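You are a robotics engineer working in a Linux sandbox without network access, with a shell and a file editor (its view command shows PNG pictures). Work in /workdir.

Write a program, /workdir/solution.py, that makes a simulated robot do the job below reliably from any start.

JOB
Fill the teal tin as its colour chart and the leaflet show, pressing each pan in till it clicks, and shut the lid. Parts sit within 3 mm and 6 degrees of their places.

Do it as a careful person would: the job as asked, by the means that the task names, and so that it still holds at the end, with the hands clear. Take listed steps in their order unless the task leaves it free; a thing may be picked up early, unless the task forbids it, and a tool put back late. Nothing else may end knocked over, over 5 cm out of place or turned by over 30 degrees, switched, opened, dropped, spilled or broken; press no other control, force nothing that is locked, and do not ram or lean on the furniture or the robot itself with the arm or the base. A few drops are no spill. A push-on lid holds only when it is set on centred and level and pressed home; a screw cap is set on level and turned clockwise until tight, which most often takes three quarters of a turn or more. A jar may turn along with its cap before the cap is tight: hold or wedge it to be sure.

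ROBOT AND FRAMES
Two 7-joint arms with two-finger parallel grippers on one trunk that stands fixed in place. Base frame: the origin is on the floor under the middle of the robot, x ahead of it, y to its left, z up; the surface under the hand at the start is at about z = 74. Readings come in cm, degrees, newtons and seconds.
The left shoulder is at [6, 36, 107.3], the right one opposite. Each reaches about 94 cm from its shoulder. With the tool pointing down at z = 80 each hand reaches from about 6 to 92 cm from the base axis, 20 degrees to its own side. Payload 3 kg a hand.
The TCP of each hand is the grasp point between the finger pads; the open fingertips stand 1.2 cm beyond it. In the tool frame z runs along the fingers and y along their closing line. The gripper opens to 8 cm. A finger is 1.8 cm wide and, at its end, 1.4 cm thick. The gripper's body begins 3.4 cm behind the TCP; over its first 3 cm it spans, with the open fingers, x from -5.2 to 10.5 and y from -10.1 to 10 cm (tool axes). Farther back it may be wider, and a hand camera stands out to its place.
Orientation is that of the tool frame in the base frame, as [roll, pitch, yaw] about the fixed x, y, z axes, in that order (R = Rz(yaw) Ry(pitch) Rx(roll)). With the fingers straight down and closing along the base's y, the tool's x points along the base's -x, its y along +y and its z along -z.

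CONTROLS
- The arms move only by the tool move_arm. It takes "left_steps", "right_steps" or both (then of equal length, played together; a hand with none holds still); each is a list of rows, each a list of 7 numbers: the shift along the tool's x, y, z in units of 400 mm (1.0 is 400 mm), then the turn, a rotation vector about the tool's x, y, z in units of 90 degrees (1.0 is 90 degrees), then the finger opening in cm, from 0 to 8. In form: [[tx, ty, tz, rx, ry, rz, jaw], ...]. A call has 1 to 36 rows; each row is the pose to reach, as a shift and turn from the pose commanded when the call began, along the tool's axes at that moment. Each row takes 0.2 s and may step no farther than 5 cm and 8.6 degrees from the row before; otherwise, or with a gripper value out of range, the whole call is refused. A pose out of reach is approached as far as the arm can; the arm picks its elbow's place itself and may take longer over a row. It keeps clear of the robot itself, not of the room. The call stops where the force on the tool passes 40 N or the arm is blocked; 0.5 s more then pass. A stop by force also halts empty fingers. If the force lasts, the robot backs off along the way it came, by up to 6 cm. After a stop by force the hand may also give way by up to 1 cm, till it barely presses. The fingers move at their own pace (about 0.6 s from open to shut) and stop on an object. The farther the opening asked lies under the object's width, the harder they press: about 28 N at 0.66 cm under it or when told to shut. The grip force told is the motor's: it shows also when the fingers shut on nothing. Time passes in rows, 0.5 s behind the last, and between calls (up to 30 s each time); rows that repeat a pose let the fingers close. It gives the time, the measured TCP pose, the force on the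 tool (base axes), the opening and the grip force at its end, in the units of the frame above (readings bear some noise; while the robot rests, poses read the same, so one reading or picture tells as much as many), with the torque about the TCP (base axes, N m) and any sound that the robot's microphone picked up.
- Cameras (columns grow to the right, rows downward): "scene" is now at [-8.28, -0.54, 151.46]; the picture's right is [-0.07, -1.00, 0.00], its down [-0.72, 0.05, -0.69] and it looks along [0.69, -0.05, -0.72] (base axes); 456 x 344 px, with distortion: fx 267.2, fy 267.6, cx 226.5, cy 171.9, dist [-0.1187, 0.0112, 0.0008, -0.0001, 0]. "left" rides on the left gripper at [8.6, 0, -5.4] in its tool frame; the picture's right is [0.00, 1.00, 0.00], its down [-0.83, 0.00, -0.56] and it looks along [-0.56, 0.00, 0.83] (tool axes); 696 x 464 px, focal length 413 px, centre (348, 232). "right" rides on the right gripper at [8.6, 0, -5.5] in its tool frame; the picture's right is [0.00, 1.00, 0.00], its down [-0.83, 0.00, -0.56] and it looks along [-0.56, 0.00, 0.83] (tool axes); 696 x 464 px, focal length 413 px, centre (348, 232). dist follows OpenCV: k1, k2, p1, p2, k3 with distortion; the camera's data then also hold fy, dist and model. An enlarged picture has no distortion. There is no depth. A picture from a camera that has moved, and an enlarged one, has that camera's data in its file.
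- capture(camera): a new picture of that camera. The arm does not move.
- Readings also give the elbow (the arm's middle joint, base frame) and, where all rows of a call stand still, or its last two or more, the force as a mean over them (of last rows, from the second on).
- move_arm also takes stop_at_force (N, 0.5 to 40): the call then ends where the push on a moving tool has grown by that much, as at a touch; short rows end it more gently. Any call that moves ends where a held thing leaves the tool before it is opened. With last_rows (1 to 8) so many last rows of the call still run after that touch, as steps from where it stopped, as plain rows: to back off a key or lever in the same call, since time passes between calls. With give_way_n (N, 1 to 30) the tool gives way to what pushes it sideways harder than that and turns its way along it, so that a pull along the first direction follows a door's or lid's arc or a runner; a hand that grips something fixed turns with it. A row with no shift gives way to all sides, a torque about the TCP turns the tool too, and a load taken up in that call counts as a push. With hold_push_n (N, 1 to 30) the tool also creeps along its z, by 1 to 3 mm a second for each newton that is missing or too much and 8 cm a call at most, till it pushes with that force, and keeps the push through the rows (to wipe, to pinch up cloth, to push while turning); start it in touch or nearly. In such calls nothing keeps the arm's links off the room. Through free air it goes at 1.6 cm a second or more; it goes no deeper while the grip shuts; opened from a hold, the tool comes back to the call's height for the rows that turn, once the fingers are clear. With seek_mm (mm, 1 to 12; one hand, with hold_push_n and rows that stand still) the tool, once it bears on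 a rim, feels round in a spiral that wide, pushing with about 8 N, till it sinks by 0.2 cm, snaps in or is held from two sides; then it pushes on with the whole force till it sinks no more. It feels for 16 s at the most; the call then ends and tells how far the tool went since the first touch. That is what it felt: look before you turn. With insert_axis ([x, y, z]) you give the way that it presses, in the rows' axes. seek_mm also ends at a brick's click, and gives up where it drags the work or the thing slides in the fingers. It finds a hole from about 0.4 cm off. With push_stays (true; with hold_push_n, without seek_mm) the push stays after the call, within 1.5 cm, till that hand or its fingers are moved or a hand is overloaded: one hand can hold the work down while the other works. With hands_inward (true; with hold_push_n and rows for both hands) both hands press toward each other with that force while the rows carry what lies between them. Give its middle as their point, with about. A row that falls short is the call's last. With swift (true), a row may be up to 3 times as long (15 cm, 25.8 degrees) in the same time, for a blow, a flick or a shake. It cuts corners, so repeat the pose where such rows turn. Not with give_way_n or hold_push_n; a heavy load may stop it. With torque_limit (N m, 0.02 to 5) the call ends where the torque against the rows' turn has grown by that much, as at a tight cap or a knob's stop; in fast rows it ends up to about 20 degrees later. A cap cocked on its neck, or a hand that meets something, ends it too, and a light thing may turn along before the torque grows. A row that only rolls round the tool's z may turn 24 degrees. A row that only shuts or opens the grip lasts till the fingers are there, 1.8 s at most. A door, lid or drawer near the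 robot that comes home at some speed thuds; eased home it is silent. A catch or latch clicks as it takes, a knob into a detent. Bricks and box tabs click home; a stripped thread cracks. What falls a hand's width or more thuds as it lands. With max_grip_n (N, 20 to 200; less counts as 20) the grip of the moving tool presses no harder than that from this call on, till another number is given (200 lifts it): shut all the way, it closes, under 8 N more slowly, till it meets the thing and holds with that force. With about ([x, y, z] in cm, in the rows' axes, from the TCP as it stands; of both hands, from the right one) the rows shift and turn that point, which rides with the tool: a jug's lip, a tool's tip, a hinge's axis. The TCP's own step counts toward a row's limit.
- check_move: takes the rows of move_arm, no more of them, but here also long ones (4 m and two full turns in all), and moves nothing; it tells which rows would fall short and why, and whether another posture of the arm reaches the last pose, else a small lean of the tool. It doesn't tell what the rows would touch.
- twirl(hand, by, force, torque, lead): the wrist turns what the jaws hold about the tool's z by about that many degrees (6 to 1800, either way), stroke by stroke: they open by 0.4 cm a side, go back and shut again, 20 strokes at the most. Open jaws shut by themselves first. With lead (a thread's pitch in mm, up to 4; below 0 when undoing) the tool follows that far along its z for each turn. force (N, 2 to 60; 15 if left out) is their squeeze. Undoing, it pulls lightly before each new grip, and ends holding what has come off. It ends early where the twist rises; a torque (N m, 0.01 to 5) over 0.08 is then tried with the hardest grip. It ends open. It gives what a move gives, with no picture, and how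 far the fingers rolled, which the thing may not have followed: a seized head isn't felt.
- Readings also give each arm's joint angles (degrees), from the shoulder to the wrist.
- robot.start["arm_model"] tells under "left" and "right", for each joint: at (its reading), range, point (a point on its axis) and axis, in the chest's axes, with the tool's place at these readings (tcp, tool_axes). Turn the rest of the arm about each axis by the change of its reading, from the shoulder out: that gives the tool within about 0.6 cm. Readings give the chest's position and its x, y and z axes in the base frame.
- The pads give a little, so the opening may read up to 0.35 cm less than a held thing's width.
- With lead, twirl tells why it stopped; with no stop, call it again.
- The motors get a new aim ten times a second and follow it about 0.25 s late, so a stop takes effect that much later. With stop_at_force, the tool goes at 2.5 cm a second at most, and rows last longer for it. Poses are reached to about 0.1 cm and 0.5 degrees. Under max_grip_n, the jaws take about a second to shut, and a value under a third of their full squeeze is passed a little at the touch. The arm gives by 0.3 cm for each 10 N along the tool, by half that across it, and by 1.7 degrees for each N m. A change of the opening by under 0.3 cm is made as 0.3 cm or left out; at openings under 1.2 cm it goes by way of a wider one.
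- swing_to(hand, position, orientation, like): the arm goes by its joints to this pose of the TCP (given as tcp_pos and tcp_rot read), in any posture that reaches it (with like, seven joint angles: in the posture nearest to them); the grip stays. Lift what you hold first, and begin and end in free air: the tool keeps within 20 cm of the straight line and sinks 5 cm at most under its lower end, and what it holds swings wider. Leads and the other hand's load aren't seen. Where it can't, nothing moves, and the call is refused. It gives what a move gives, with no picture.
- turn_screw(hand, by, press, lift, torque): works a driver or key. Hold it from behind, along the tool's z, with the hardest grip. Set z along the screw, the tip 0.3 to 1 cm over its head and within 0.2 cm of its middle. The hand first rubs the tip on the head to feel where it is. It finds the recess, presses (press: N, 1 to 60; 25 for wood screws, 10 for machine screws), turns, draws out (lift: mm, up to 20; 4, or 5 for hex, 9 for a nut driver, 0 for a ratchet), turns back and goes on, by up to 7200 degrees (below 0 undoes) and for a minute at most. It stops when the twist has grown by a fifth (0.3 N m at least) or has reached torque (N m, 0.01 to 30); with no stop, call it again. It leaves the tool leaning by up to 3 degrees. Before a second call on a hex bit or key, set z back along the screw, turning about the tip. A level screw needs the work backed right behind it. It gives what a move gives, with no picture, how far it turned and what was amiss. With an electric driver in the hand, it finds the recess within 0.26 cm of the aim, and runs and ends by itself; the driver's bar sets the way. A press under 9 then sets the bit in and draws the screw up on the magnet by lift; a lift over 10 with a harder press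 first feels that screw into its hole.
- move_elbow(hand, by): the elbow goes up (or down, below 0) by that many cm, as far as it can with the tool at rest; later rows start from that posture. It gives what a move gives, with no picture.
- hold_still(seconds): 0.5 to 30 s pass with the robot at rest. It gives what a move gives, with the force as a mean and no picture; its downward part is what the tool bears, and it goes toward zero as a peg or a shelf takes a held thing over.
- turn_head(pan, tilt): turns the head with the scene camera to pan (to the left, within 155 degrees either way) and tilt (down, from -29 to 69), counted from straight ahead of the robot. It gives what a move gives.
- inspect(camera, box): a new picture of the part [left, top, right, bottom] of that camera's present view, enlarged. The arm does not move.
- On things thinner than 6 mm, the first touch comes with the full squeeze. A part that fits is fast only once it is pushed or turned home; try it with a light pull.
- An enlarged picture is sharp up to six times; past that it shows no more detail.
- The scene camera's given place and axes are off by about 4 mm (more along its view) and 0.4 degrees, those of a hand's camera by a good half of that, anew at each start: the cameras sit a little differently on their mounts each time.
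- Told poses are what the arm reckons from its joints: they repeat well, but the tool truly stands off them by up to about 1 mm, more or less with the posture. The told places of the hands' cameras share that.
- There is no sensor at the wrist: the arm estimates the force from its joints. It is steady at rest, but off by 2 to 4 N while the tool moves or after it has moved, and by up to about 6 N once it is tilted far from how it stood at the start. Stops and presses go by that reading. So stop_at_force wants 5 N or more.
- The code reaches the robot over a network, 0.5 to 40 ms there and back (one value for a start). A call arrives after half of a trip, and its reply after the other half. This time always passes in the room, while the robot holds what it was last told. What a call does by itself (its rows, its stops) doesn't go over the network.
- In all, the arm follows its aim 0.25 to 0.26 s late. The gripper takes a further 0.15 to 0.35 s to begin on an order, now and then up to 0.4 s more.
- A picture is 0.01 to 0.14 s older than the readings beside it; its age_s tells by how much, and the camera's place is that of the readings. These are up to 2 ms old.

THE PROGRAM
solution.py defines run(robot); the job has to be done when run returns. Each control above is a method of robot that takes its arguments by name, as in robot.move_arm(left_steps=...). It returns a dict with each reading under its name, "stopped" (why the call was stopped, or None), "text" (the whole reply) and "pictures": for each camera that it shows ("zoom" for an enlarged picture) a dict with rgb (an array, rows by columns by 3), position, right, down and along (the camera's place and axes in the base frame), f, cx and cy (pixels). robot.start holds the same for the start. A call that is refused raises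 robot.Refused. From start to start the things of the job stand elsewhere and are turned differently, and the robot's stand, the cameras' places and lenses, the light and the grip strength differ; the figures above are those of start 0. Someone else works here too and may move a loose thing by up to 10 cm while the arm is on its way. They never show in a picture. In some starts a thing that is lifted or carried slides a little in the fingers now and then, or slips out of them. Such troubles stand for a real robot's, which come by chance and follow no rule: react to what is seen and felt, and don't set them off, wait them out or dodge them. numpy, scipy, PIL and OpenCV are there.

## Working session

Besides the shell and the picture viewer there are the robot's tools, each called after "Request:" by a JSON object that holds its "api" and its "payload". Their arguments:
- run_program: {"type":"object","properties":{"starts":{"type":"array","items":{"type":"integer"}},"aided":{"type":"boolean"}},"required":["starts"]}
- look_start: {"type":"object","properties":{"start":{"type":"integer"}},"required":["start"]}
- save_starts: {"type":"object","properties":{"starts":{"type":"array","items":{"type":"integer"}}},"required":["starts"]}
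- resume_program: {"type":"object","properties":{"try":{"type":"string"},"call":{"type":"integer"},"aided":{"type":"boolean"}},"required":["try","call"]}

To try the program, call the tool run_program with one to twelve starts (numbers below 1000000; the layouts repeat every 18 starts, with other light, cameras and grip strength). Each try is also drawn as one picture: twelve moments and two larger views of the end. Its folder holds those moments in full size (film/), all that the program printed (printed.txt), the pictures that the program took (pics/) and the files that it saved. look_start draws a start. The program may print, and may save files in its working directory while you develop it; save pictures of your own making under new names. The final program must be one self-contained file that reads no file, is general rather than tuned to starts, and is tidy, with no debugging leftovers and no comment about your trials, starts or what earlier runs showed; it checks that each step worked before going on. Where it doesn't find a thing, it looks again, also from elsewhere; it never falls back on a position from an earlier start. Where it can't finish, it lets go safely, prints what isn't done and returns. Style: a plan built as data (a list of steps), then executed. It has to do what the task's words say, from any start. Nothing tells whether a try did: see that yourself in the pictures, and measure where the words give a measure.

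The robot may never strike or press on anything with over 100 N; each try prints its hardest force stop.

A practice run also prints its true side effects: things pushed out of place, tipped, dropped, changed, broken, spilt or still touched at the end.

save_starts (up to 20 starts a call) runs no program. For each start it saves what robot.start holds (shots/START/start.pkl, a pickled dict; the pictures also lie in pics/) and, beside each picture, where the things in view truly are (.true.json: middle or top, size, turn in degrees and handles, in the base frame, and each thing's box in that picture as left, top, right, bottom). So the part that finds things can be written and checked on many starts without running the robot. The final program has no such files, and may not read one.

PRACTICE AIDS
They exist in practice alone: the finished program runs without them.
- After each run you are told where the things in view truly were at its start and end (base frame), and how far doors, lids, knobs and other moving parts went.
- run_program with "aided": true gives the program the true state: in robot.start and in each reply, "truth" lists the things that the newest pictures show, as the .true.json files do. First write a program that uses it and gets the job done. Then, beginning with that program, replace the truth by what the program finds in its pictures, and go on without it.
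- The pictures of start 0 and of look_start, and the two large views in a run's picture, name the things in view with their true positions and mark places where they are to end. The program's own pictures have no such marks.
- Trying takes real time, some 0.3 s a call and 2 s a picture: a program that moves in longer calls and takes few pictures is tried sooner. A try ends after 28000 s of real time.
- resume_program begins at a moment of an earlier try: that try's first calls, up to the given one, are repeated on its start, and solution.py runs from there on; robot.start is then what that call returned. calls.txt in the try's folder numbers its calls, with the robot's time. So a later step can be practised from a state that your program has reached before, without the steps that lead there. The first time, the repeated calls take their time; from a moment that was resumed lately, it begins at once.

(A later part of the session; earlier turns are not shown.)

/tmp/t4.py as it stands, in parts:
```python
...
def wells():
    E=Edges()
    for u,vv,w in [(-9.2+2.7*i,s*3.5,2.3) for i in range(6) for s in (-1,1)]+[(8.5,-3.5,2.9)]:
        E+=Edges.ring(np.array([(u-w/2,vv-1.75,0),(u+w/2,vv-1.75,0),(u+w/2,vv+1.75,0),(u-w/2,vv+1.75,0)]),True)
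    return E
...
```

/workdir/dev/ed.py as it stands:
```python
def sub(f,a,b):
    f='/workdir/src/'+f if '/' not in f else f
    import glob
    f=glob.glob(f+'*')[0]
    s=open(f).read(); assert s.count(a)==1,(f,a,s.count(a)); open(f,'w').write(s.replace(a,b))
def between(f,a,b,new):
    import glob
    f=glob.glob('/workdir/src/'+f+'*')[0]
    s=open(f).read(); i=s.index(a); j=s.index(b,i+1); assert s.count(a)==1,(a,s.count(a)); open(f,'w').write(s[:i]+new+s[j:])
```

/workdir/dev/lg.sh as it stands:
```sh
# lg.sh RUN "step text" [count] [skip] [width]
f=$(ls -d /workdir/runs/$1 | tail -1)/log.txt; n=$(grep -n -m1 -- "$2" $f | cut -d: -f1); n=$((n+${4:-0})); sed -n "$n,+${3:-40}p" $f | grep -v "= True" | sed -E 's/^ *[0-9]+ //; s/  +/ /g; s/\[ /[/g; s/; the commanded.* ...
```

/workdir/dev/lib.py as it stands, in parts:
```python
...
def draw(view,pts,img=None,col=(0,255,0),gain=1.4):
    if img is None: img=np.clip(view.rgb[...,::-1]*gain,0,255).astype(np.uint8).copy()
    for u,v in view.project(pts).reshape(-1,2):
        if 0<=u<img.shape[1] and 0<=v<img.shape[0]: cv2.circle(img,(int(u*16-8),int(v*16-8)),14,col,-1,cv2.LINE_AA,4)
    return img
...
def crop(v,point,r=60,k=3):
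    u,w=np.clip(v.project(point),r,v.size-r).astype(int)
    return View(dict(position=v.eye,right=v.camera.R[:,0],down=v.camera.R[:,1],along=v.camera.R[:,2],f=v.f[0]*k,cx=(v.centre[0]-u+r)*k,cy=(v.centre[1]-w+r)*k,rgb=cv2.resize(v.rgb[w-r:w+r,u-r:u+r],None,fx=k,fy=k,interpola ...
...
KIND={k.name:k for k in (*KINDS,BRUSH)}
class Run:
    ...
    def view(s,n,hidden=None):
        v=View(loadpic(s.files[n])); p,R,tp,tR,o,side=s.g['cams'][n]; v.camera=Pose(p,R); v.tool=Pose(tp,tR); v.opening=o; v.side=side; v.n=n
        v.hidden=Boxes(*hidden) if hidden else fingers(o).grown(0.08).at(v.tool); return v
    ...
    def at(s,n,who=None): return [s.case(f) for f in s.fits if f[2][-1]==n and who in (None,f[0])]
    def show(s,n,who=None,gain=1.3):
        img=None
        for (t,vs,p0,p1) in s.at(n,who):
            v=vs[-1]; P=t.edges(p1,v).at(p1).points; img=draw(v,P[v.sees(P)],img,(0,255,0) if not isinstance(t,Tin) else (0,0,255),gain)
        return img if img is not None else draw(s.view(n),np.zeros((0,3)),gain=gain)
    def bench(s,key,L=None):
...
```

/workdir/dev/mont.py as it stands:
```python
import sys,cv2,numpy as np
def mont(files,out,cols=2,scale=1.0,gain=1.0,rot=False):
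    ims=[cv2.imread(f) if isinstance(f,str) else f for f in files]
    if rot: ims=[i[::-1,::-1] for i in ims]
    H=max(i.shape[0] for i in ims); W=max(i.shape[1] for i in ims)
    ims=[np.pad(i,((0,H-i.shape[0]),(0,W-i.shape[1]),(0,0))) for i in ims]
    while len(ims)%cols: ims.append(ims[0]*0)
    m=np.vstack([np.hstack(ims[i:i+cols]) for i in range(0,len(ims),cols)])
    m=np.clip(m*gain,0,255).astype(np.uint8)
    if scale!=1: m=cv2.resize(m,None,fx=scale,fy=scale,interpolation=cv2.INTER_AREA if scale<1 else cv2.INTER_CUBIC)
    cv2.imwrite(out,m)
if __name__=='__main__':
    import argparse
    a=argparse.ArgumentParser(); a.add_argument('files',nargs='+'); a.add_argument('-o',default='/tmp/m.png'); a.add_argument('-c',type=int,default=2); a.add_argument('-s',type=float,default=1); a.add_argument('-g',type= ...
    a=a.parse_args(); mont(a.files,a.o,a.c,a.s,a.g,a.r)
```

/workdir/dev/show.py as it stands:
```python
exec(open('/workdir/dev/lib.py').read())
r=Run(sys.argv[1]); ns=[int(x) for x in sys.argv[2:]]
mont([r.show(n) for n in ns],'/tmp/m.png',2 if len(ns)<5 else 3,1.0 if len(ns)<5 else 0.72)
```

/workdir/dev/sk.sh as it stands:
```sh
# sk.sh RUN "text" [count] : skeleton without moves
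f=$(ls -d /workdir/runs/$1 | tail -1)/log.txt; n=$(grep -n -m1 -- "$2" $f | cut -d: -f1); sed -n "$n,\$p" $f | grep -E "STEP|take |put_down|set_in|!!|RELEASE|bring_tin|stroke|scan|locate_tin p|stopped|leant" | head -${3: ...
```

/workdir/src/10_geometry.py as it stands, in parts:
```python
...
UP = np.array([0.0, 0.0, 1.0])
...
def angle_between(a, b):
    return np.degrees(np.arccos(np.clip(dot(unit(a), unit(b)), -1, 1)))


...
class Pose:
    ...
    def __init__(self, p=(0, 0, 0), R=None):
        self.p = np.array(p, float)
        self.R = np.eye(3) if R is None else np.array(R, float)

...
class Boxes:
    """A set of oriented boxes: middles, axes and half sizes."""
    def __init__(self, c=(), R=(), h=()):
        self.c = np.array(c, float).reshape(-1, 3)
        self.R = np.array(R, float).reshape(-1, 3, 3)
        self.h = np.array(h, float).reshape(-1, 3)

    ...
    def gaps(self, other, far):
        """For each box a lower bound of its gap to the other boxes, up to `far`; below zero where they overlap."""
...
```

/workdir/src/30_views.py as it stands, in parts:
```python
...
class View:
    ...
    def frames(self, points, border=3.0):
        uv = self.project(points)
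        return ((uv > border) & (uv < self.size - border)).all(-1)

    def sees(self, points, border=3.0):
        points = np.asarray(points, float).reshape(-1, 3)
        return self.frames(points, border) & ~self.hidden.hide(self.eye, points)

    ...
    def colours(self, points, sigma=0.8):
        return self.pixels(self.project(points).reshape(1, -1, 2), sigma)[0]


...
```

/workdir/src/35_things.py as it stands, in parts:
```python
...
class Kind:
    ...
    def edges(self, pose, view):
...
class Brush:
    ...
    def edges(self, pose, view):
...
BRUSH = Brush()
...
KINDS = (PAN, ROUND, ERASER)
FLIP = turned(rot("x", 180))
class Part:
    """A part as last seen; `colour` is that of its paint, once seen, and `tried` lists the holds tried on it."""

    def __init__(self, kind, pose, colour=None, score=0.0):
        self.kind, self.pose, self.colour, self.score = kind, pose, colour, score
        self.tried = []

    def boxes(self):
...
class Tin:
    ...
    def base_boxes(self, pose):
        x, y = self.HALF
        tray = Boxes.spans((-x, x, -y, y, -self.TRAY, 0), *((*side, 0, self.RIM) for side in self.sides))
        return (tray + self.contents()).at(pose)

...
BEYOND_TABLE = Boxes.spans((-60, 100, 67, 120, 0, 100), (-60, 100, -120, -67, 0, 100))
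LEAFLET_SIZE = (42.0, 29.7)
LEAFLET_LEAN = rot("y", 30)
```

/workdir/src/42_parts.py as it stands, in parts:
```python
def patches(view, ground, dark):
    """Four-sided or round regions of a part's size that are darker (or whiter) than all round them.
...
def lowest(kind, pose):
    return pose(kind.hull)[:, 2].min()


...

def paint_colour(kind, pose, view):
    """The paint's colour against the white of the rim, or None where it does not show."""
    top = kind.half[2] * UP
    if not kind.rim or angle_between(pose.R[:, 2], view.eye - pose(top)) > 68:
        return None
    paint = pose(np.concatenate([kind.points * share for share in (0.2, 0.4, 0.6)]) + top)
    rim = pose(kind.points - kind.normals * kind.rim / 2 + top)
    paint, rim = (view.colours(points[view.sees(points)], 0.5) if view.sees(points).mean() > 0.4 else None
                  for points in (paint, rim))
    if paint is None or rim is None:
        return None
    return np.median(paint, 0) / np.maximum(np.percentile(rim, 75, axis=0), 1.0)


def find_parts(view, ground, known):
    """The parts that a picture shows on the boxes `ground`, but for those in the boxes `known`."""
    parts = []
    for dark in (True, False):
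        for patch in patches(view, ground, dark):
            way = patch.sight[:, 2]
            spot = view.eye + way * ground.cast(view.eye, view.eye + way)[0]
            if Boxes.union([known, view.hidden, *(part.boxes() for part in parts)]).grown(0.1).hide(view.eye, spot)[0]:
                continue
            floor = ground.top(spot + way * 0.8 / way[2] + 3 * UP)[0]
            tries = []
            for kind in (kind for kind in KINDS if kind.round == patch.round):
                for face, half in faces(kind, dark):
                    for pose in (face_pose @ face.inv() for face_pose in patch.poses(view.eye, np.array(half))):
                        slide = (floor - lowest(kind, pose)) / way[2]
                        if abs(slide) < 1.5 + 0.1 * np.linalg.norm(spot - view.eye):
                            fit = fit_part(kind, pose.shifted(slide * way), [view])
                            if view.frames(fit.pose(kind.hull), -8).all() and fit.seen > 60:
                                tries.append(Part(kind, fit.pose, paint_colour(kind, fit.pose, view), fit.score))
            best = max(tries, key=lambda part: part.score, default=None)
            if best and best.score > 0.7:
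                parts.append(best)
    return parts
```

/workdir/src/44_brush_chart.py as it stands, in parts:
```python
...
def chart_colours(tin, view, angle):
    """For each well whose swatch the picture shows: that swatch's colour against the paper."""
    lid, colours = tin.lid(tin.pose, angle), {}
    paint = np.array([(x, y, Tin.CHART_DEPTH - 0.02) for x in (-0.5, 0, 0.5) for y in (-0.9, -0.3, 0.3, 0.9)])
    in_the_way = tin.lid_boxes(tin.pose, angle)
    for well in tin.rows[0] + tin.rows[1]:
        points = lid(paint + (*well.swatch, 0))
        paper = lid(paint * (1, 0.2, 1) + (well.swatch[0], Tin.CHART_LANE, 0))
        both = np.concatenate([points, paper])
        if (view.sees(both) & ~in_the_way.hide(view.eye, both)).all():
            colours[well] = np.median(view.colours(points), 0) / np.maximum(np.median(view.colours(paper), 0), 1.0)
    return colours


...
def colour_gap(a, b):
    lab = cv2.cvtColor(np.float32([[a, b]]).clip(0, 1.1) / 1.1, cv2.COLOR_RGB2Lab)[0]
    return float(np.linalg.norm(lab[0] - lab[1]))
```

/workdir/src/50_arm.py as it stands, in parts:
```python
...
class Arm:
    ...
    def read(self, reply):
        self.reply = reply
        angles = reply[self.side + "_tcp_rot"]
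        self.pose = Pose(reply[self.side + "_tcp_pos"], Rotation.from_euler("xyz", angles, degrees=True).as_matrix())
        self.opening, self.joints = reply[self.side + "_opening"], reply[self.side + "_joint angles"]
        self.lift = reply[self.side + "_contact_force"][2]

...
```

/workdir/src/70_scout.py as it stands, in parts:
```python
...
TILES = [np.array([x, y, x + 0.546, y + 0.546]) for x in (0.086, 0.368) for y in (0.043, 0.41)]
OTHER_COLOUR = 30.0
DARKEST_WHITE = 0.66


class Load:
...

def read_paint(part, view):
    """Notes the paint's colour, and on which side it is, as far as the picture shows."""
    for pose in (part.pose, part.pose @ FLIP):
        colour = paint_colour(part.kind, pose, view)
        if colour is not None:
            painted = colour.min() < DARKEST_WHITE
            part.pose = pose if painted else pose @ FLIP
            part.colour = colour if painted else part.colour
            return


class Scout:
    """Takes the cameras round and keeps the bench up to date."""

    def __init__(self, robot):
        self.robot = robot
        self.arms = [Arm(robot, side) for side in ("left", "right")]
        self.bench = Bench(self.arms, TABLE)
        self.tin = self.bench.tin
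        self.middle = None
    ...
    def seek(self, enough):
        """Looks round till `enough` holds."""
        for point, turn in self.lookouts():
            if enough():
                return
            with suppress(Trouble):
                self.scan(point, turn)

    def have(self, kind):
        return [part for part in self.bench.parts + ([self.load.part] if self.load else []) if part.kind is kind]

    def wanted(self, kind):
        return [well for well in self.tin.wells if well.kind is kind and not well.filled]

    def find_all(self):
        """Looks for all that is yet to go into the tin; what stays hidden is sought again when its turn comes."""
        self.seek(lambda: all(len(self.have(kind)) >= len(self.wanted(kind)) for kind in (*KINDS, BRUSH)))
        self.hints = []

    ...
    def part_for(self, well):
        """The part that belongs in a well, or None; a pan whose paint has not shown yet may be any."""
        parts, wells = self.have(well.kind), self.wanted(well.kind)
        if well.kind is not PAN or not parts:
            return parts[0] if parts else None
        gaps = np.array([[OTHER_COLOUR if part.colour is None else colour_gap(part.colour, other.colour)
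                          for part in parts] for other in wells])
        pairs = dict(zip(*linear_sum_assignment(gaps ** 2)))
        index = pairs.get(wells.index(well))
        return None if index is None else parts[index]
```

```bash
cd /workdir && cat > /tmp/col3.py <<'E'
exec(open('/workdir/dev/lib.py').read())
rows=pickle.load(open('/tmp/col.pkl','rb'))
good=[r for r in rows if r[2]<40 and r[7][0]>0.7 and r[5].min()<0.75]; print(len(good))
for k in (4,5):
  G=np.array([[colour_gap(r[k]/1.12,w) for w in r[6]] for r in good]); S=np.sort(G,1)
  print('k',k)
  for r,g,s in zip(good,G,S):
    if s[0]>12 or s[1]-s[0]<8: print(r[0],r[1],int(r[2]),int(r[3]),r[4],r[5],g.argsort()[:2],s[:2].round(1),np.round(r[7],2))
W=np.array([r[6] for r in good]).mean(0); print(W)
print(np.array([[colour_gap(a,b) for b in W] for a in W]).round(0))
E
python /tmp/col3.py
```

```text
689
k 4
021_start60 100 0 12 [0.771 0.395 0.156] [1.003 0.517 0.205] [1 2] [18.6 23.9] [0.98 0.99]
021_start60 356 0 13 [0.687 0.56  0.345] [0.919 0.751 0.461] [8 9] [19.  24.8] [0.98 0.97]
021_start63 90 0 13 [0.8   0.405 0.156] [1.003 0.512 0.184] [1 2] [17.2 24.1] [0.98 1.  ]
021_start63 121 0 13 [0.65  0.211 0.206] [0.806 0.25  0.243] [2 9] [17.3 22.8] [0.99 0.98]
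021_start64 113 0 12 [0.75  0.368 0.379] [0.805 0.389 0.398] [9 3] [21.6 23.9] [0.98 0.98]
021_start65 121 0 13 [0.668 0.204 0.203] [0.823 0.237 0.241] [2 9] [14.  26.1] [0.98 0.99]
021_start67 64 0 13 [0.965 0.843 0.416] [1.003 0.871 0.436] [8 0] [11.4 19.2] [0.98 0.98]
021_start67 165 0 13 [0.814 0.337 0.351] [0.825 0.334 0.346] [2 3] [13.3 21.6] [0.98 0.94]
021_start67 380 0 13 [0.791 0.642 0.39 ] [0.895 0.729 0.446] [8 9] [13.7 31.6] [0.98 1.  ]
021_start68 112 0 13 [0.648 0.183 0.184] [0.813 0.231 0.232] [2 9] [15.8 25. ] [0.98 0.96]
021_start68 199 0 13 [0.263 0.335 0.684] [0.297 0.374 0.78 ] [5 4] [ 9.7 16.7] [0.98 0.96]
021_start68 315 0 13 [0.514 0.374 0.318] [0.515 0.379 0.326] [ 9 10] [12.7 25.1] [0.96 0.98]
021_start68 389 0 13 [0.362 0.345 0.346] [0.349 0.331 0.333] [11 10] [16.6 22.6] [0.99 0.98]
021_start70 222 0 13 [0.425 0.466 0.773] [0.426 0.467 0.771] [5 4] [18.7 22.6] [0.98 0.98]
021_start70 283 0 13 [0.413 0.61  0.403] [0.413 0.617 0.403] [7 6] [21.2 28. ] [0.99 0.95]
021_start71 246 0 13 [0.347 0.413 0.731] [0.374 0.448 0.815] [5 4] [13.8 18.2] [0.99 0.95]
022_start38 140 0 12 [0.781 0.365 0.355] [0.828 0.387 0.376] [2 3] [22.5 23.8] [0.98 0.96]
022_start38 564 0 13 [0.418 0.425 0.45 ] [0.42  0.43  0.456] [10 11] [14.  22.1] [0.99 0.98]
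022_start57 182 0 13 [0.812 0.674 0.088] [1.015 0.846 0.108] [0 8] [18.5 23.6] [0.93 0.96]
022_start57 195 0 12 [0.898 0.75  0.234] [1.004 0.845 0.256] [0 8] [16.9 20.1] [0.99 0.95]
022_start57 199 0 13 [0.854 0.715 0.177] [1.023 0.853 0.216] [0 8] [17.5 21.3] [0.98 0.96]
022_start57 226 12 13 [0.815 0.673 0.157] [1.052 0.876 0.198] [8 0] [19.6 21.1] [0.99 0.95]
022_start64 114 0 12 [0.748 0.363 0.37 ] [0.808 0.391 0.396] [9 2] [22.2 23.6] [0.98 0.99]
022_start64 240 0 12 [0.407 0.466 0.787] [0.416 0.48  0.814] [5 4] [19.1 20.9] [0.99 0.99]
022_start64 325 0 12 [0.432 0.602 0.418] [0.449 0.634 0.44 ] [7 6] [24.1 27.1] [0.99 1.  ]
022_start64 479 0 12 [0.391 0.395 0.414] [0.419 0.421 0.444] [11 10] [16.8 19.7] [0.98 0.97]
/023_start0 52 0 12 [1.015 0.868 0.366] [1.019 0.867 0.367] [0 8] [12.6 21. ] [0.99 0.97]
/023_start0 180 0 12 [0.77  0.337 0.34 ] [0.822 0.358 0.363] [2 9] [17.7 25.3] [0.98 0.99]
/023_start0 424 0 12 [0.366 0.627 0.661] [0.38  0.654 0.687] [ 6 10] [ 8.8 15.9] [0.98 0.96]
/023_start0 584 0 12 [0.541 0.439 0.413] [0.546 0.442 0.416] [10  9] [17.5 19.4] [0.98 0.95]
/023_start0 694 0 12 [0.339 0.343 0.357] [0.343 0.344 0.361] [11 10] [13.6 22.3] [0.98 0.97]
/023_start4 177 0 13 [0.843 0.34  0.348] [0.851 0.344 0.356] [2 3] [15.1 25.8] [0.98 0.97]
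/023_start4 461 0 13 [0.512 0.381 0.338] [0.514 0.386 0.331] [ 9 10] [14.5 23.6] [0.99 0.96]
/023_start4 565 0 13 [0.357 0.345 0.353] [0.347 0.343 0.342] [11 10] [15.  22.8] [0.99 0.95]
023_start57 123 0 13 [0.817 0.41  0.168] [0.962 0.482 0.194] [1 2] [13.9 24. ] [0.98 1.  ]
024_start30 151 0 12 [0.896 0.476 0.244] [1.029 0.549 0.265] [1 2] [13.8 23.9] [0.98 0.98]
024_start30 173 0 12 [0.821 0.416 0.158] [1.005 0.508 0.184] [1 2] [14.7 23.7] [0.94 0.9 ]
024_start30 442 0 13 [0.114 0.45  0.473] [0.153 0.57  0.606] [ 6 10] [12.6 28. ] [0.98 1.  ]
/024_start4 142 0 13 [0.845 0.344 0.355] [0.848 0.349 0.36 ] [2 3] [17.2 25.4] [0.98 0.99]
/024_start4 465 0 13 [0.501 0.39  0.362] [0.523 0.402 0.37 ] [ 9 10] [17.1 21. ] [0.98 0.97]
/024_start4 504 0 13 [0.507 0.397 0.371] [0.531 0.416 0.388] [ 9 10] [17.8 20.3] [0.98 0.95]
/024_start4 532 0 12 [0.437 0.461 0.493] [0.54  0.571 0.615] [10 11] [12.1 25. ] [0.98 0.99]
/024_start4 574 0 13 [0.31  0.313 0.334] [0.312 0.317 0.336] [11 10] [12.1 24.7] [0.98 0.95]
/024_start8 135 0 12 [0.668 0.204 0.2  ] [0.83  0.25  0.244] [2 9] [13.7 25.4] [0.98 1.  ]
/024_start8 599 0 12 [0.399 0.651 0.683] [0.43  0.687 0.719] [ 6 10] [10.3 16.2] [0.98 0.99]
k 5
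021_start57 241 0 14 [0.431 0.308 0.598] [0.437 0.319 0.587] [4 5] [12.8 22.3] [0.99 1.  ]
021_start64 113 0 12 [0.75  0.368 0.379] [0.805 0.389 0.398] [2 3] [22.3 22.6] [0.98 0.98]
021_start67 64 0 13 [0.965 0.843 0.416] [1.003 0.871 0.436] [8 0] [12.6 18.2] [0.98 0.98]
021_start67 165 0 13 [0.814 0.337 0.351] [0.825 0.334 0.346] [2 3] [12.5 22.6] [0.98 0.94]
021_start68 315 0 13 [0.514 0.374 0.318] [0.515 0.379 0.326] [ 9 10] [13.5 24.5] [0.96 0.98]
021_start68 389 0 13 [0.362 0.345 0.346] [0.349 0.331 0.333] [11 10] [15.3 23.8] [0.99 0.98]
021_start70 222 0 13 [0.425 0.466 0.773] [0.426 0.467 0.771] [5 4] [19.3 22.9] [0.98 0.98]
021_start70 283 0 13 [0.413 0.61  0.403] [0.413 0.617 0.403] [7 6] [20.3 28.6] [0.99 0.95]
022_start38 140 0 12 [0.781 0.365 0.355] [0.828 0.387 0.376] [2 3] [21.4 22.8] [0.98 0.96]
022_start38 564 0 13 [0.418 0.425 0.45 ] [0.42  0.43  0.456] [10 11] [13.7 22.5] [0.99 0.98]
022_start64 114 0 12 [0.748 0.363 0.37 ] [0.808 0.391 0.396] [2 3] [21.8 23.4] [0.98 0.99]
022_start64 240 0 12 [0.407 0.466 0.787] [0.416 0.48  0.814] [5 4] [18.7 21.7] [0.99 0.99]
022_start64 325 0 12 [0.432 0.602 0.418] [0.449 0.634 0.44 ] [7 6] [23.2 27.5] [0.99 1.  ]
022_start64 479 0 12 [0.391 0.395 0.414] [0.419 0.421 0.444] [10 11] [17.4 19.2] [0.98 0.97]
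/023_start0 52 0 12 [1.015 0.868 0.366] [1.019 0.867 0.367] [0 8] [12.4 21. ] [0.99 0.97]
/023_start0 180 0 12 [0.77  0.337 0.34 ] [0.822 0.358 0.363] [2 3] [16.1 24.3] [0.98 0.99]
/023_start0 424 0 12 [0.366 0.627 0.661] [0.38  0.654 0.687] [ 6 10] [ 8.9 16.7] [0.98 0.96]
/023_start0 558 0 12 [0.488 0.352 0.305] [0.51  0.375 0.332] [ 9 10] [13.  24.1] [0.98 0.96]
/023_start0 584 0 12 [0.541 0.439 0.413] [0.546 0.442 0.416] [10  9] [17.5 19.5] [0.98 0.95]
/023_start0 694 0 12 [0.339 0.343 0.357] [0.343 0.344 0.361] [11 10] [13.7 22.2] [0.98 0.97]
/023_start4 177 0 13 [0.843 0.34  0.348] [0.851 0.344 0.356] [2 3] [15.4 25.3] [0.98 0.97]
/023_start4 461 0 13 [0.512 0.381 0.338] [0.514 0.386 0.331] [ 9 10] [13.9 23.9] [0.99 0.96]
/023_start4 565 0 13 [0.357 0.345 0.353] [0.347 0.343 0.342] [11 10] [14.7 23.2] [0.99 0.95]
/024_start4 142 0 13 [0.845 0.344 0.355] [0.848 0.349 0.36 ] [2 3] [17.6 25.1] [0.98 0.99]
/024_start4 465 0 13 [0.501 0.39  0.362] [0.523 0.402 0.37 ] [ 9 10] [16.9 20.9] [0.98 0.97]
/024_start4 504 0 13 [0.507 0.397 0.371] [0.531 0.416 0.388] [ 9 10] [18.4 19.4] [0.98 0.95]
/024_start4 574 0 13 [0.31  0.313 0.334] [0.312 0.317 0.336] [11 10] [12.4 24.5] [0.98 0.95]
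/024_start8 599 0 12 [0.399 0.651 0.683] [0.43  0.687 0.719] [ 6 10] [11.6 16.3] [0.98 0.99]
[[0.895 0.753 0.144]
 [0.886 0.466 0.155]
 [0.72  0.187 0.181]
 [0.863 0.457 0.601]
 [0.369 0.215 0.516]
 [0.181 0.284 0.647]
 [0.135 0.535 0.548]
 [0.251 0.511 0.18 ]
 [0.811 0.662 0.386]
 [0.418 0.248 0.167]
 [0.527 0.549 0.572]
 [0.166 0.168 0.18 ]]
[[  0.  41.  72.  84. 116. 127.  86.  55.  32.  68.  75.  91.]
 [ 41.   0.  33.  56.  92. 107.  87.  72.  34.  48.  67.  77.]
 [ 72.  33.   0.  38.  69.  85.  85.  85.  53.  38.  63.  63.]
 [ 84.  56.  38.   0.  44.  58.  67.  85.  54.  43.  42.  58.]
 [116.  92.  69.  44.   0.  18.  63.  97.  85.  55.  50.  46.]
 [127. 107.  85.  58.  18.   0.  62. 102.  95.  68.  55.  54.]
 [ 86.  87.  85.  67.  63.  62.   0.  46.  59.  52.  25.  41.]
 [ 55.  72.  85.  85.  97. 102.  46.   0.  45.  55.  52.  59.]
 [ 32.  34.  53.  54.  85.  95.  59.  45.   0.  43.  44.  64.]
 [ 68.  48.  38.  43.  55.  68.  52.  55.  43.   0.  37.  29.]
 [ 75.  67.  63.  42.  50.  55.  25.  52.  44.  37.   0.  37.]
 [ 91.  77.  63.  58.  46.  54.  41.  59.  64.  29.  37.   0.]]
```

```bash
cd /workdir && python dev/show.py 022_start64 114 240 325 479 && cp /tmp/m.png /tmp/c8_a.png; sh dev/lg.sh 022_start64 'p114' 3 0 200
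```

```text
c114 check p114 ([65.59 16.68 75.4 ] y84.8 t0.0) s0.99 n189) d [0.06 0.06 0.06] 0.0
c115 . l 2 [65.58 16.69 77.96] [180. -0.1 84.6] F [0. -2. 0.] o 4.71
c116 . l 6 [65.6 16.7 76.2] [180. -0.1 84.6] F [0. -2. -0.] o 4.71
```

View /tmp/c8_a.png

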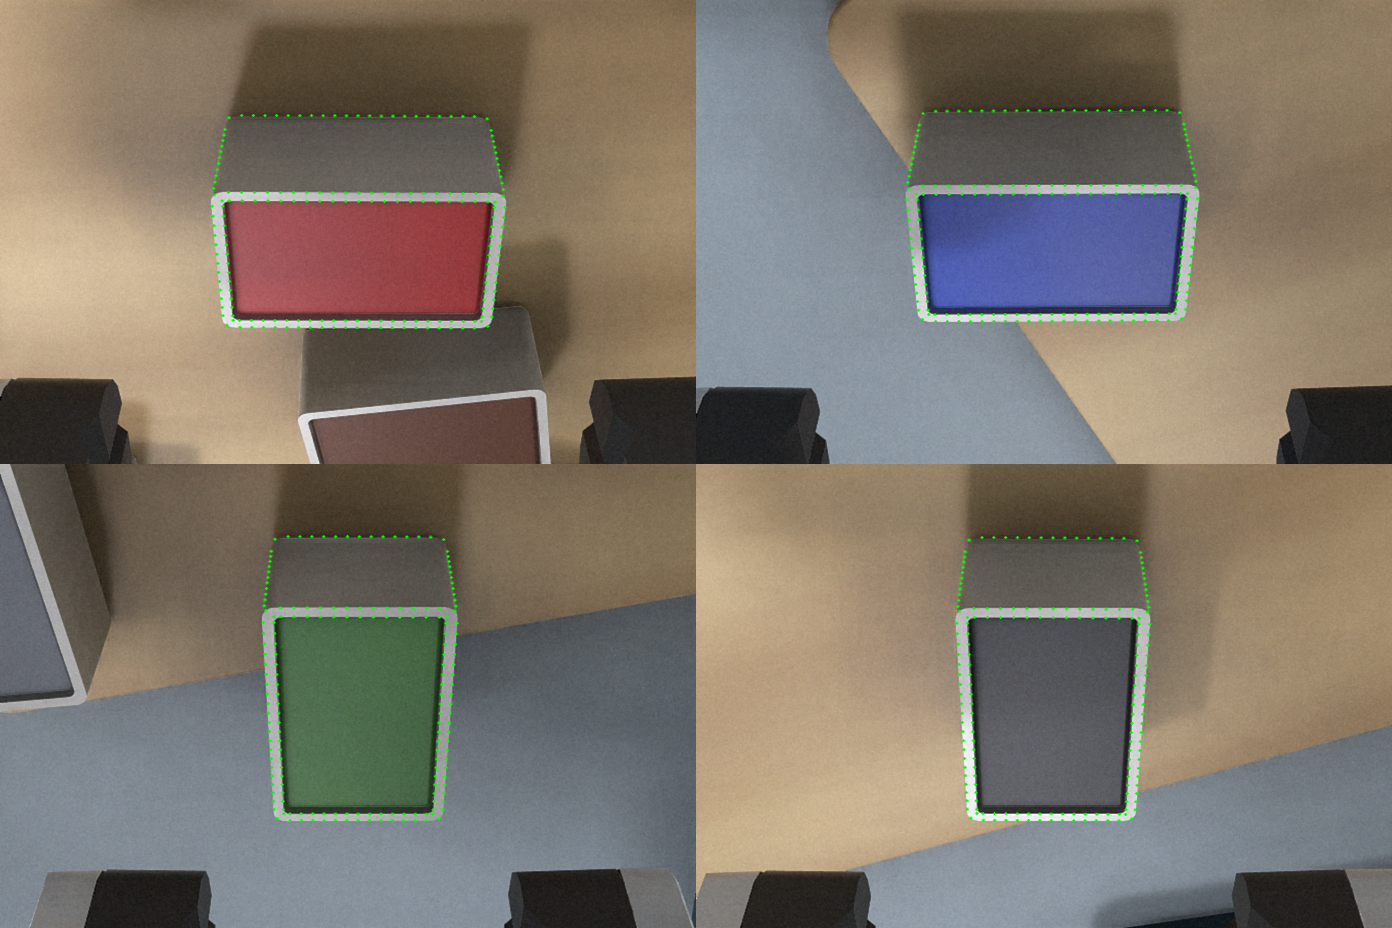

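```bash
cd /workdir && python - <<'E'
exec(open('dev/ed.py').read())
between('42','def paint_colour','def find_parts','''def paint_colour(kind, pose, view):
    """The colour of a pan's top against the white of the rim beside it, or None where it does not show."""
    top = kind.half[2] * UP
    if not kind.rim or angle_between(pose.R[:, 2], view.eye - pose(top)) > 68:
        return None
    paint, rim = (pose(kind.points - inset * kind.normals + top) for inset in (0.45, kind.rim / 2))
    seen = view.sees(paint) & view.sees(rim)
    if seen.mean() < 0.4:
        return None
    return np.median(view.colours(paint[seen], 0.5) / np.maximum(view.colours(rim[seen], 0.5), 1.0), 0)


''')
sub('42','''                                tries.append(Part(kind, fit.pose, paint_colour(kind, fit.pose, view), fit.score))
            best = max(tries, key=lambda part: part.score, default=None)
            if best and best.score > 0.7:
                parts.append(best)
''','''                                tries.append((fit.score, Part(kind, fit.pose)))
            score, best = max(tries, key=lambda pair: pair[0], default=(0, None))
            if score > 0.7:
                parts.append(best)
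''')
sub('35','''    def __init__(self, kind, pose, colour=None, score=0.0):
        self.kind, self.pose, self.colour, self.score = kind, pose, colour, score
        self.tried = []
''','''    def __init__(self, kind, pose, colour=None):
        self.kind, self.pose, self.colour, self.tried = kind, pose, colour, []
''')
sub('70','''OTHER_COLOUR = 30.0
DARKEST_WHITE = 0.66
''','''OTHER_COLOUR = 30.0
COLOUR_DOUBT = 12.0
DARKEST_WHITE = 0.8
''')
between('70','def read_paint','class Scout','''def read_paint(part, view):
    """Notes on which side a pan's paint is and, if it faces up, its colour; gloss only pales it, so the darkest counts."""
    for pose in (part.pose, part.pose @ FLIP):
        colour = paint_colour(part.kind, pose, view)
        if colour is not None:
            painted = colour.min() < DARKEST_WHITE
            part.pose = pose if painted else pose @ FLIP
            if painted and pose.tilt < 45 and (part.colour is None or colour.sum() < part.colour.sum()):
                part.colour = colour
            return


''')
sub('70','''        self.seek(lambda: all(len(self.have(kind)) >= len(self.wanted(kind)) for kind in (*KINDS, BRUSH)))
''','''        self.seek(lambda: all(well.filled or self.part_for(well) for well in self.tin.wells))
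''')
sub('70','''        pairs = dict(zip(*linear_sum_assignment(gaps ** 2)))
        index = pairs.get(wells.index(well))
        return None if index is None else parts[index]
''','''        for row, column in zip(*linear_sum_assignment(gaps ** 2)):
            if wells[row] is well and gaps[row, column] < gaps[:, column].min() + COLOUR_DOUBT:
                return parts[column]
        return None
''')
sub('44','''    """For each well whose swatch the picture shows: that swatch's colour against the paper."""''','''    """For each well whose swatch the picture shows: that swatch's colour against the white of a pan."""''')
sub('44','''            colours[well] = np.median(view.colours(points), 0) / np.maximum(np.median(view.colours(paper), 0), 1.0)
''','''            white = np.median(view.colours(paper), 0) * PAN_WHITE
            colours[well] = np.median(view.colours(points), 0) / np.maximum(white, 1.0)
''')
sub('35','''LEAFLET_SIZE =''','''PAN_WHITE = 0.89  # of the white of the chart's paper
LEAFLET_SIZE =''')
E
grep -n "\.score" src/*.py | grep -v "fit\.\|fits\[\|f\.score\|free\.\|other\.\|best\." ; grep -n "def tilt" -A4 src/10_geometry.py; sh dev/sk.sh '024_start4' 'STEP set in the eraser' 60 170
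```

```text
src/70_scout.py:207:            if clear.sees(part.pose(part.kind.hull)).mean() > 0.9 and fit_part(part.kind, part.pose, [clear]).score < 0.6:
93:    def tilt(self):
94-        return angle_between(self.R[..., 2], UP)
95-
96-
97-def turned(R):
c600 #### STEP set in the eraser
c600 take eraser([59.86 -35.66 75.43] y-6.4 t3.1) G(right ([0. 0. 1.2] y-90.0 t0.0) 4.1)
c610 set_in eraser ([59.29 -12.78 77.28] y-179.4 t0.4)
c616 !! set_in the eraser has slipped from the fingers
c616 !! fill the eraser has slipped from the fingers
c617 scan [59.3 -12.78 74.99] 0
c623 scan [61.17 -30.44 74.99] 0
c630 scan [63.46 21.39 74.99] 0
c638 scan [59.3 -12.78 74.99] 60
c647 scan [61.17 -30.44 74.99] 60
c653 scan [63.46 21.39 74.99] 60
c661 scan [62.62 -4.3 74.99] 0
c668 scan [48.65 -3.98 74.99] 0
c674 scan [48.65 -25.98 74.99] 0
c682 scan [48.65 18.02 74.99] 0
c690 scan [48.65 -47.98 74.99] 0
c698 scan [48.65 40.02 74.99] 0
c706 scan [68.65 -3.98 74.99] 0
c715 scan [68.65 -25.98 74.99] 0
c722 scan [68.65 18.02 74.99] 0
c730 scan [68.65 -47.98 74.99] 0
c738 scan [68.65 40.02 74.99] 0
c746 scan [59.3 -12.78 74.99] -60
c755 scan [61.17 -30.44 74.99] -60
c761 scan [63.46 21.39 74.99] -60
c769 scan [48.65 -3.98 74.99] -60
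c775 scan [48.65 -25.98 74.99] -60
c783 scan [48.65 18.02 74.99] -60
c791 scan [48.65 -47.98 74.99] -60
c799 scan [48.65 40.02 74.99] -60
c807 scan [68.65 -3.98 74.99] -60
c814 scan [68.65 -25.98 74.99] -60
c822 scan [68.65 18.02 74.99] -60
c830 scan [68.65 -47.98 74.99] -60
c838 scan [68.65 40.02 74.99] -60
c846 !! fill the part for the eraser is not to be found
c846 scan [61.3 -30.44 74.99] 0
c854 scan [63.43 21.41 74.99] 0
c862 scan [61.3 -30.44 74.99] 60
c870 scan [63.43 21.41 74.99] 60
c878 scan [62.62 -4.3 74.99] 0
c885 scan [48.65 -3.98 74.99] 0
c891 scan [48.65 -25.98 74.99] 0
c899 scan [48.65 18.02 74.99] 0
c907 scan [48.65 -47.98 74.99] 0
c915 scan [48.65 40.02 74.99] 0
c923 scan [68.65 -3.98 74.99] 0
c932 scan [68.65 -25.98 74.99] 0
c939 scan [68.65 18.02 74.99] 0
c947 scan [68.65 -47.98 74.99] 0
c955 scan [68.65 40.02 74.99] 0
c963 scan [61.3 -30.44 74.99] -60
c971 scan [63.43 21.41 74.99] -60
c979 scan [48.65 -3.98 74.99] -60
c985 scan [48.65 -25.98 74.99] -60
c993 scan [48.65 18.02 74.99] -60
c1001 scan [48.65 -47.98 74.99] -60
c1009 scan [48.65 40.02 74.99] -60
c1017 scan [68.65 -3.98 74.99] -60
c1024 scan [68.65 -25.98 74.99] -60
```

```bash
cd /workdir && cat > /tmp/er.py <<'E'
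exec(open('/workdir/dev/lib.py').read())
r=Run('024_start4'); b=r.bench('end'); P=np.array([61.7,-35.8,76.0])
ims=[]
ground=b.ground()+b.tin.base_boxes(b.tin.pose)
for n in sorted(r.files):
    if 617<n<846 and n in r.g['cams']:
        v=r.view(n)
        if v.frames(P,40) and v.f[0]>600:
            pp=patches(v,ground,False)
            near=[p for p in pp if np.linalg.norm(np.cross(p.sight[:,2],P-v.eye))<2]
            print(n,len(pp),len(near),[(p.round,(np.linalg.norm(p.sides,axis=0)*np.linalg.norm(P-v.eye)).round(2)) for p in near], [ (q.kind.name,q.pose.p) for q in find_parts(v,ground,Boxes())])
            c=crop(v,P,80,2); im=c.rgb[...,::-1].copy(); cv2.putText(im,str(n),(5,20),0,0.7,(0,0,255),2); ims.append(im)
print(len(ims))
ims=ims[:12]
while len(ims)%4: ims.append(ims[0]*0)
cv2.imwrite('/tmp/c8_b.png',np.vstack([np.hstack(ims[i:i+4]) for i in range(0,len(ims),4)]))
E
python /tmp/er.py
```

```text
626 2 2 [(np.False_, array([0.76, 1.74])), (np.False_, array([1.17, 1.76]))] [('pan', array([ 61.581, -35.832,  75.93 ]))]
627 2 2 [(np.False_, array([0.75, 1.74])), (np.False_, array([1.2 , 1.75]))] [('pan', array([ 61.383, -35.734,  76.498]))]
628 1 1 [(np.False_, array([1.04, 1.75]))] [('round pan', array([ 64.061, -29.95 ,  75.277])), ('pan', array([ 61.456, -35.677,  76.185]))]
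629 1 1 [(np.False_, array([1.01, 1.76]))] [('pan', array([ 61.296, -35.679,  76.435]))]
630 2 1 [(np.False_, array([0.92, 1.75]))] [('round pan', array([ 64.068, -29.953,  75.264])), ('pan', array([66.014, -8.6  , 75.336])), ('pan', array([ 61.574, -35.82 ,  75.754]))]
650 1 1 [(np.False_, array([0.83, 1.86]))] [('round pan', array([ 64.009, -29.993,  75.254])), ('eraser', array([ 61.488, -35.972,  76.372]))]
652 1 1 [(np.False_, array([0.83, 1.85]))] [('round pan', array([ 63.998, -29.991,  75.296])), ('eraser', array([ 61.497, -35.954,  76.351]))]
680 2 2 [(np.False_, array([0.61, 1.69])), (np.False_, array([1.34, 1.78]))] [('round pan', array([ 64.004, -29.894,  75.307])), ('eraser', array([ 61.403, -35.617,  75.991]))]
698 2 2 [(np.False_, array([1.36, 1.7 ])), (np.False_, array([0.67, 1.51]))] []
719 1 1 [(np.False_, array([0.92, 1.74]))] [('round pan', array([ 64.008, -29.993,  75.357]))]
737 2 1 [(np.False_, array([0.8 , 1.91]))] [('round pan', array([ 63.966, -29.837,  75.329])), ('pan', array([ 61.582, -35.623,  75.888]))]
752 2 0 [] [('round pan', array([ 64.132, -29.877,  75.336])), ('pan', array([ 57.956, -12.044,  76.911]))]
759 2 2 [(np.False_, array([0.74, 1.65])), (np.False_, array([1.2 , 1.74]))] [('round pan', array([ 64.107, -29.925,  75.299])), ('eraser', array([ 61.623, -35.685,  76.069]))]
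761 1 1 [(np.False_, array([0.89, 1.65]))] [('round pan', array([ 64.107, -29.929,  75.294])), ('eraser', array([ 61.667, -35.784,  75.877]))]
781 2 2 [(np.False_, array([0.61, 1.69])), (np.False_, array([1.34, 1.74]))] [('eraser', array([ 61.57 , -35.61 ,  76.088]))]
783 2 2 [(np.False_, array([0.62, 1.69])), (np.False_, array([1.31, 1.74]))] [('round pan', array([ 64.089, -29.832,  75.367])), ('eraser', array([ 61.553, -35.58 ,  76.121]))]
798 2 2 [(np.False_, array([1.21, 1.82])), (np.False_, array([0.73, 1.68]))] [('eraser', array([ 61.569, -35.695,  76.164]))]
811 1 1 [(np.False_, array([0.82, 0.83]))] [('pan', array([59.296, -2.985, 75.369])), ('pan', array([66.21 , -0.191, 76.971])), ('pan', array([66.247, -5.724, 75.243])), ('pan', array([66.279, -8.427, 75.189])), ('round pan', array([ 64.037, -30.016,  75.397])), ('pan', array([59.222, -0.34 , 75.312])), ('pan', array([59.348, -5.613, 75.419])), ('eraser', array([ 61.589, -36.263,  75.821]))]
814 2 1 [(np.False_, array([0.76, 0.82]))] [('pan', array([66.237, -5.765, 75.198])), ('pan', array([66.262, -8.522, 75.096])), ('round pan', array([ 64.057, -29.783,  75.494])), ('pan', array([66.203, -3.006, 75.235])), ('eraser', array([ 61.566, -36.346,  75.782]))]
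820 1 1 [(np.False_, array([0.83, 1.52]))] [('round pan', array([ 64.134, -29.984,  75.309])), ('eraser', array([ 61.678, -35.83 ,  75.889]))]
835 0 0 [] []
837 1 1 [(np.False_, array([0.77, 1.74]))] [('eraser', array([ 61.763, -35.847,  76.019]))]
22
```

View /tmp/c8_b.png

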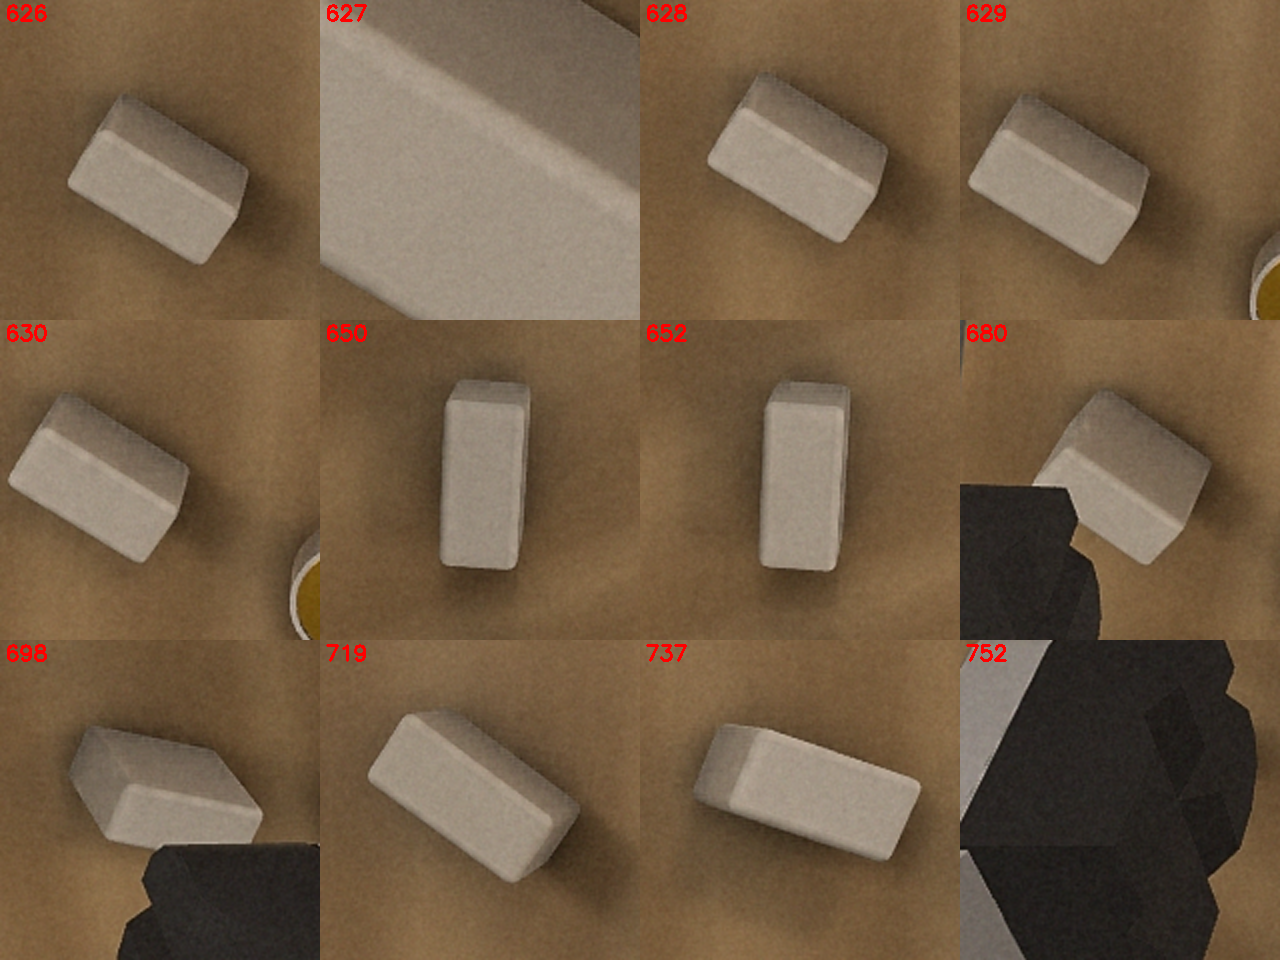

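```bash
cd /workdir && cat > /tmp/er2.py <<'E'
exec(open('/workdir/dev/lib.py').read())
r=Run('024_start4'); b=r.bench('end'); P=np.array([61.7,-35.8,76.0])
ground=b.ground()+b.tin.base_boxes(b.tin.pose)
_fp=fit_part; rec=[]
def fit_part(kind,pose,views,*a):
    f=_fp(kind,pose,views,*a); rec.append((kind.name,f)); return f
ims=[]
for n in (626,627,628,629,630,650,680,719,737,759,761,820,837):
    v=r.view(n); rec.clear(); find_parts(v,ground,Boxes())
    out=[]
    for k in ('pan','eraser'):
        c=[f for kk,f in rec if kk==k and np.linalg.norm(f.pose.p-P)<2]
        if c:
            f=max(c,key=lambda f:f.score); out.append('%s %.2f low %.2f tilt %.0f'%(k,f.score,lowest(KIND[k],f.pose)-74.6,f.pose.tilt))
            if n in (626,627,719):
                w=crop(v,P,200 if n==627 else 70,2 if n==627 else 6); ims.append(cv2.resize(draw(w,KIND[k].edges(f.pose,v).at(f.pose).points),(420,420)))
    print(n,out)
cv2.imwrite('/tmp/c8_c.png',np.vstack([np.hstack(ims[0::2]),np.hstack(ims[1::2])]))
E
python /tmp/er2.py
```

```text
626 ['pan 0.93 low 0.17 tilt 94', 'eraser 0.90 low 0.08 tilt 88']
627 ['pan 0.83 low 0.73 tilt 93', 'eraser 0.81 low -0.02 tilt 90']
628 ['pan 0.88 low 0.52 tilt 172', 'eraser 0.64 low 0.58 tilt 18']
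629 ['pan 0.81 low 1.04 tilt 180', 'eraser 0.61 low 0.68 tilt 18']
630 ['pan 0.79 low 0.35 tilt 180', 'eraser 0.62 low 0.15 tilt 79']
650 ['pan 0.89 low 0.48 tilt 90', 'eraser 0.90 low 0.31 tilt 89']
680 ['eraser 0.74 low -0.10 tilt 22']
719 ['pan 0.62 low 0.71 tilt 180', 'eraser 0.60 low 0.08 tilt 70']
737 ['pan 0.95 low 0.19 tilt 90', 'eraser 0.91 low 0.12 tilt 90']
759 ['pan 0.79 low 0.13 tilt 94', 'eraser 0.96 low 0.03 tilt 88']
761 ['pan 0.71 low -0.10 tilt 86', 'eraser 0.90 low -0.12 tilt 90']
820 ['pan 0.74 low -0.54 tilt 86', 'eraser 0.87 low -0.11 tilt 90']
837 ['pan 0.82 low 0.35 tilt 90', 'eraser 0.97 low -0.12 tilt 81']
```

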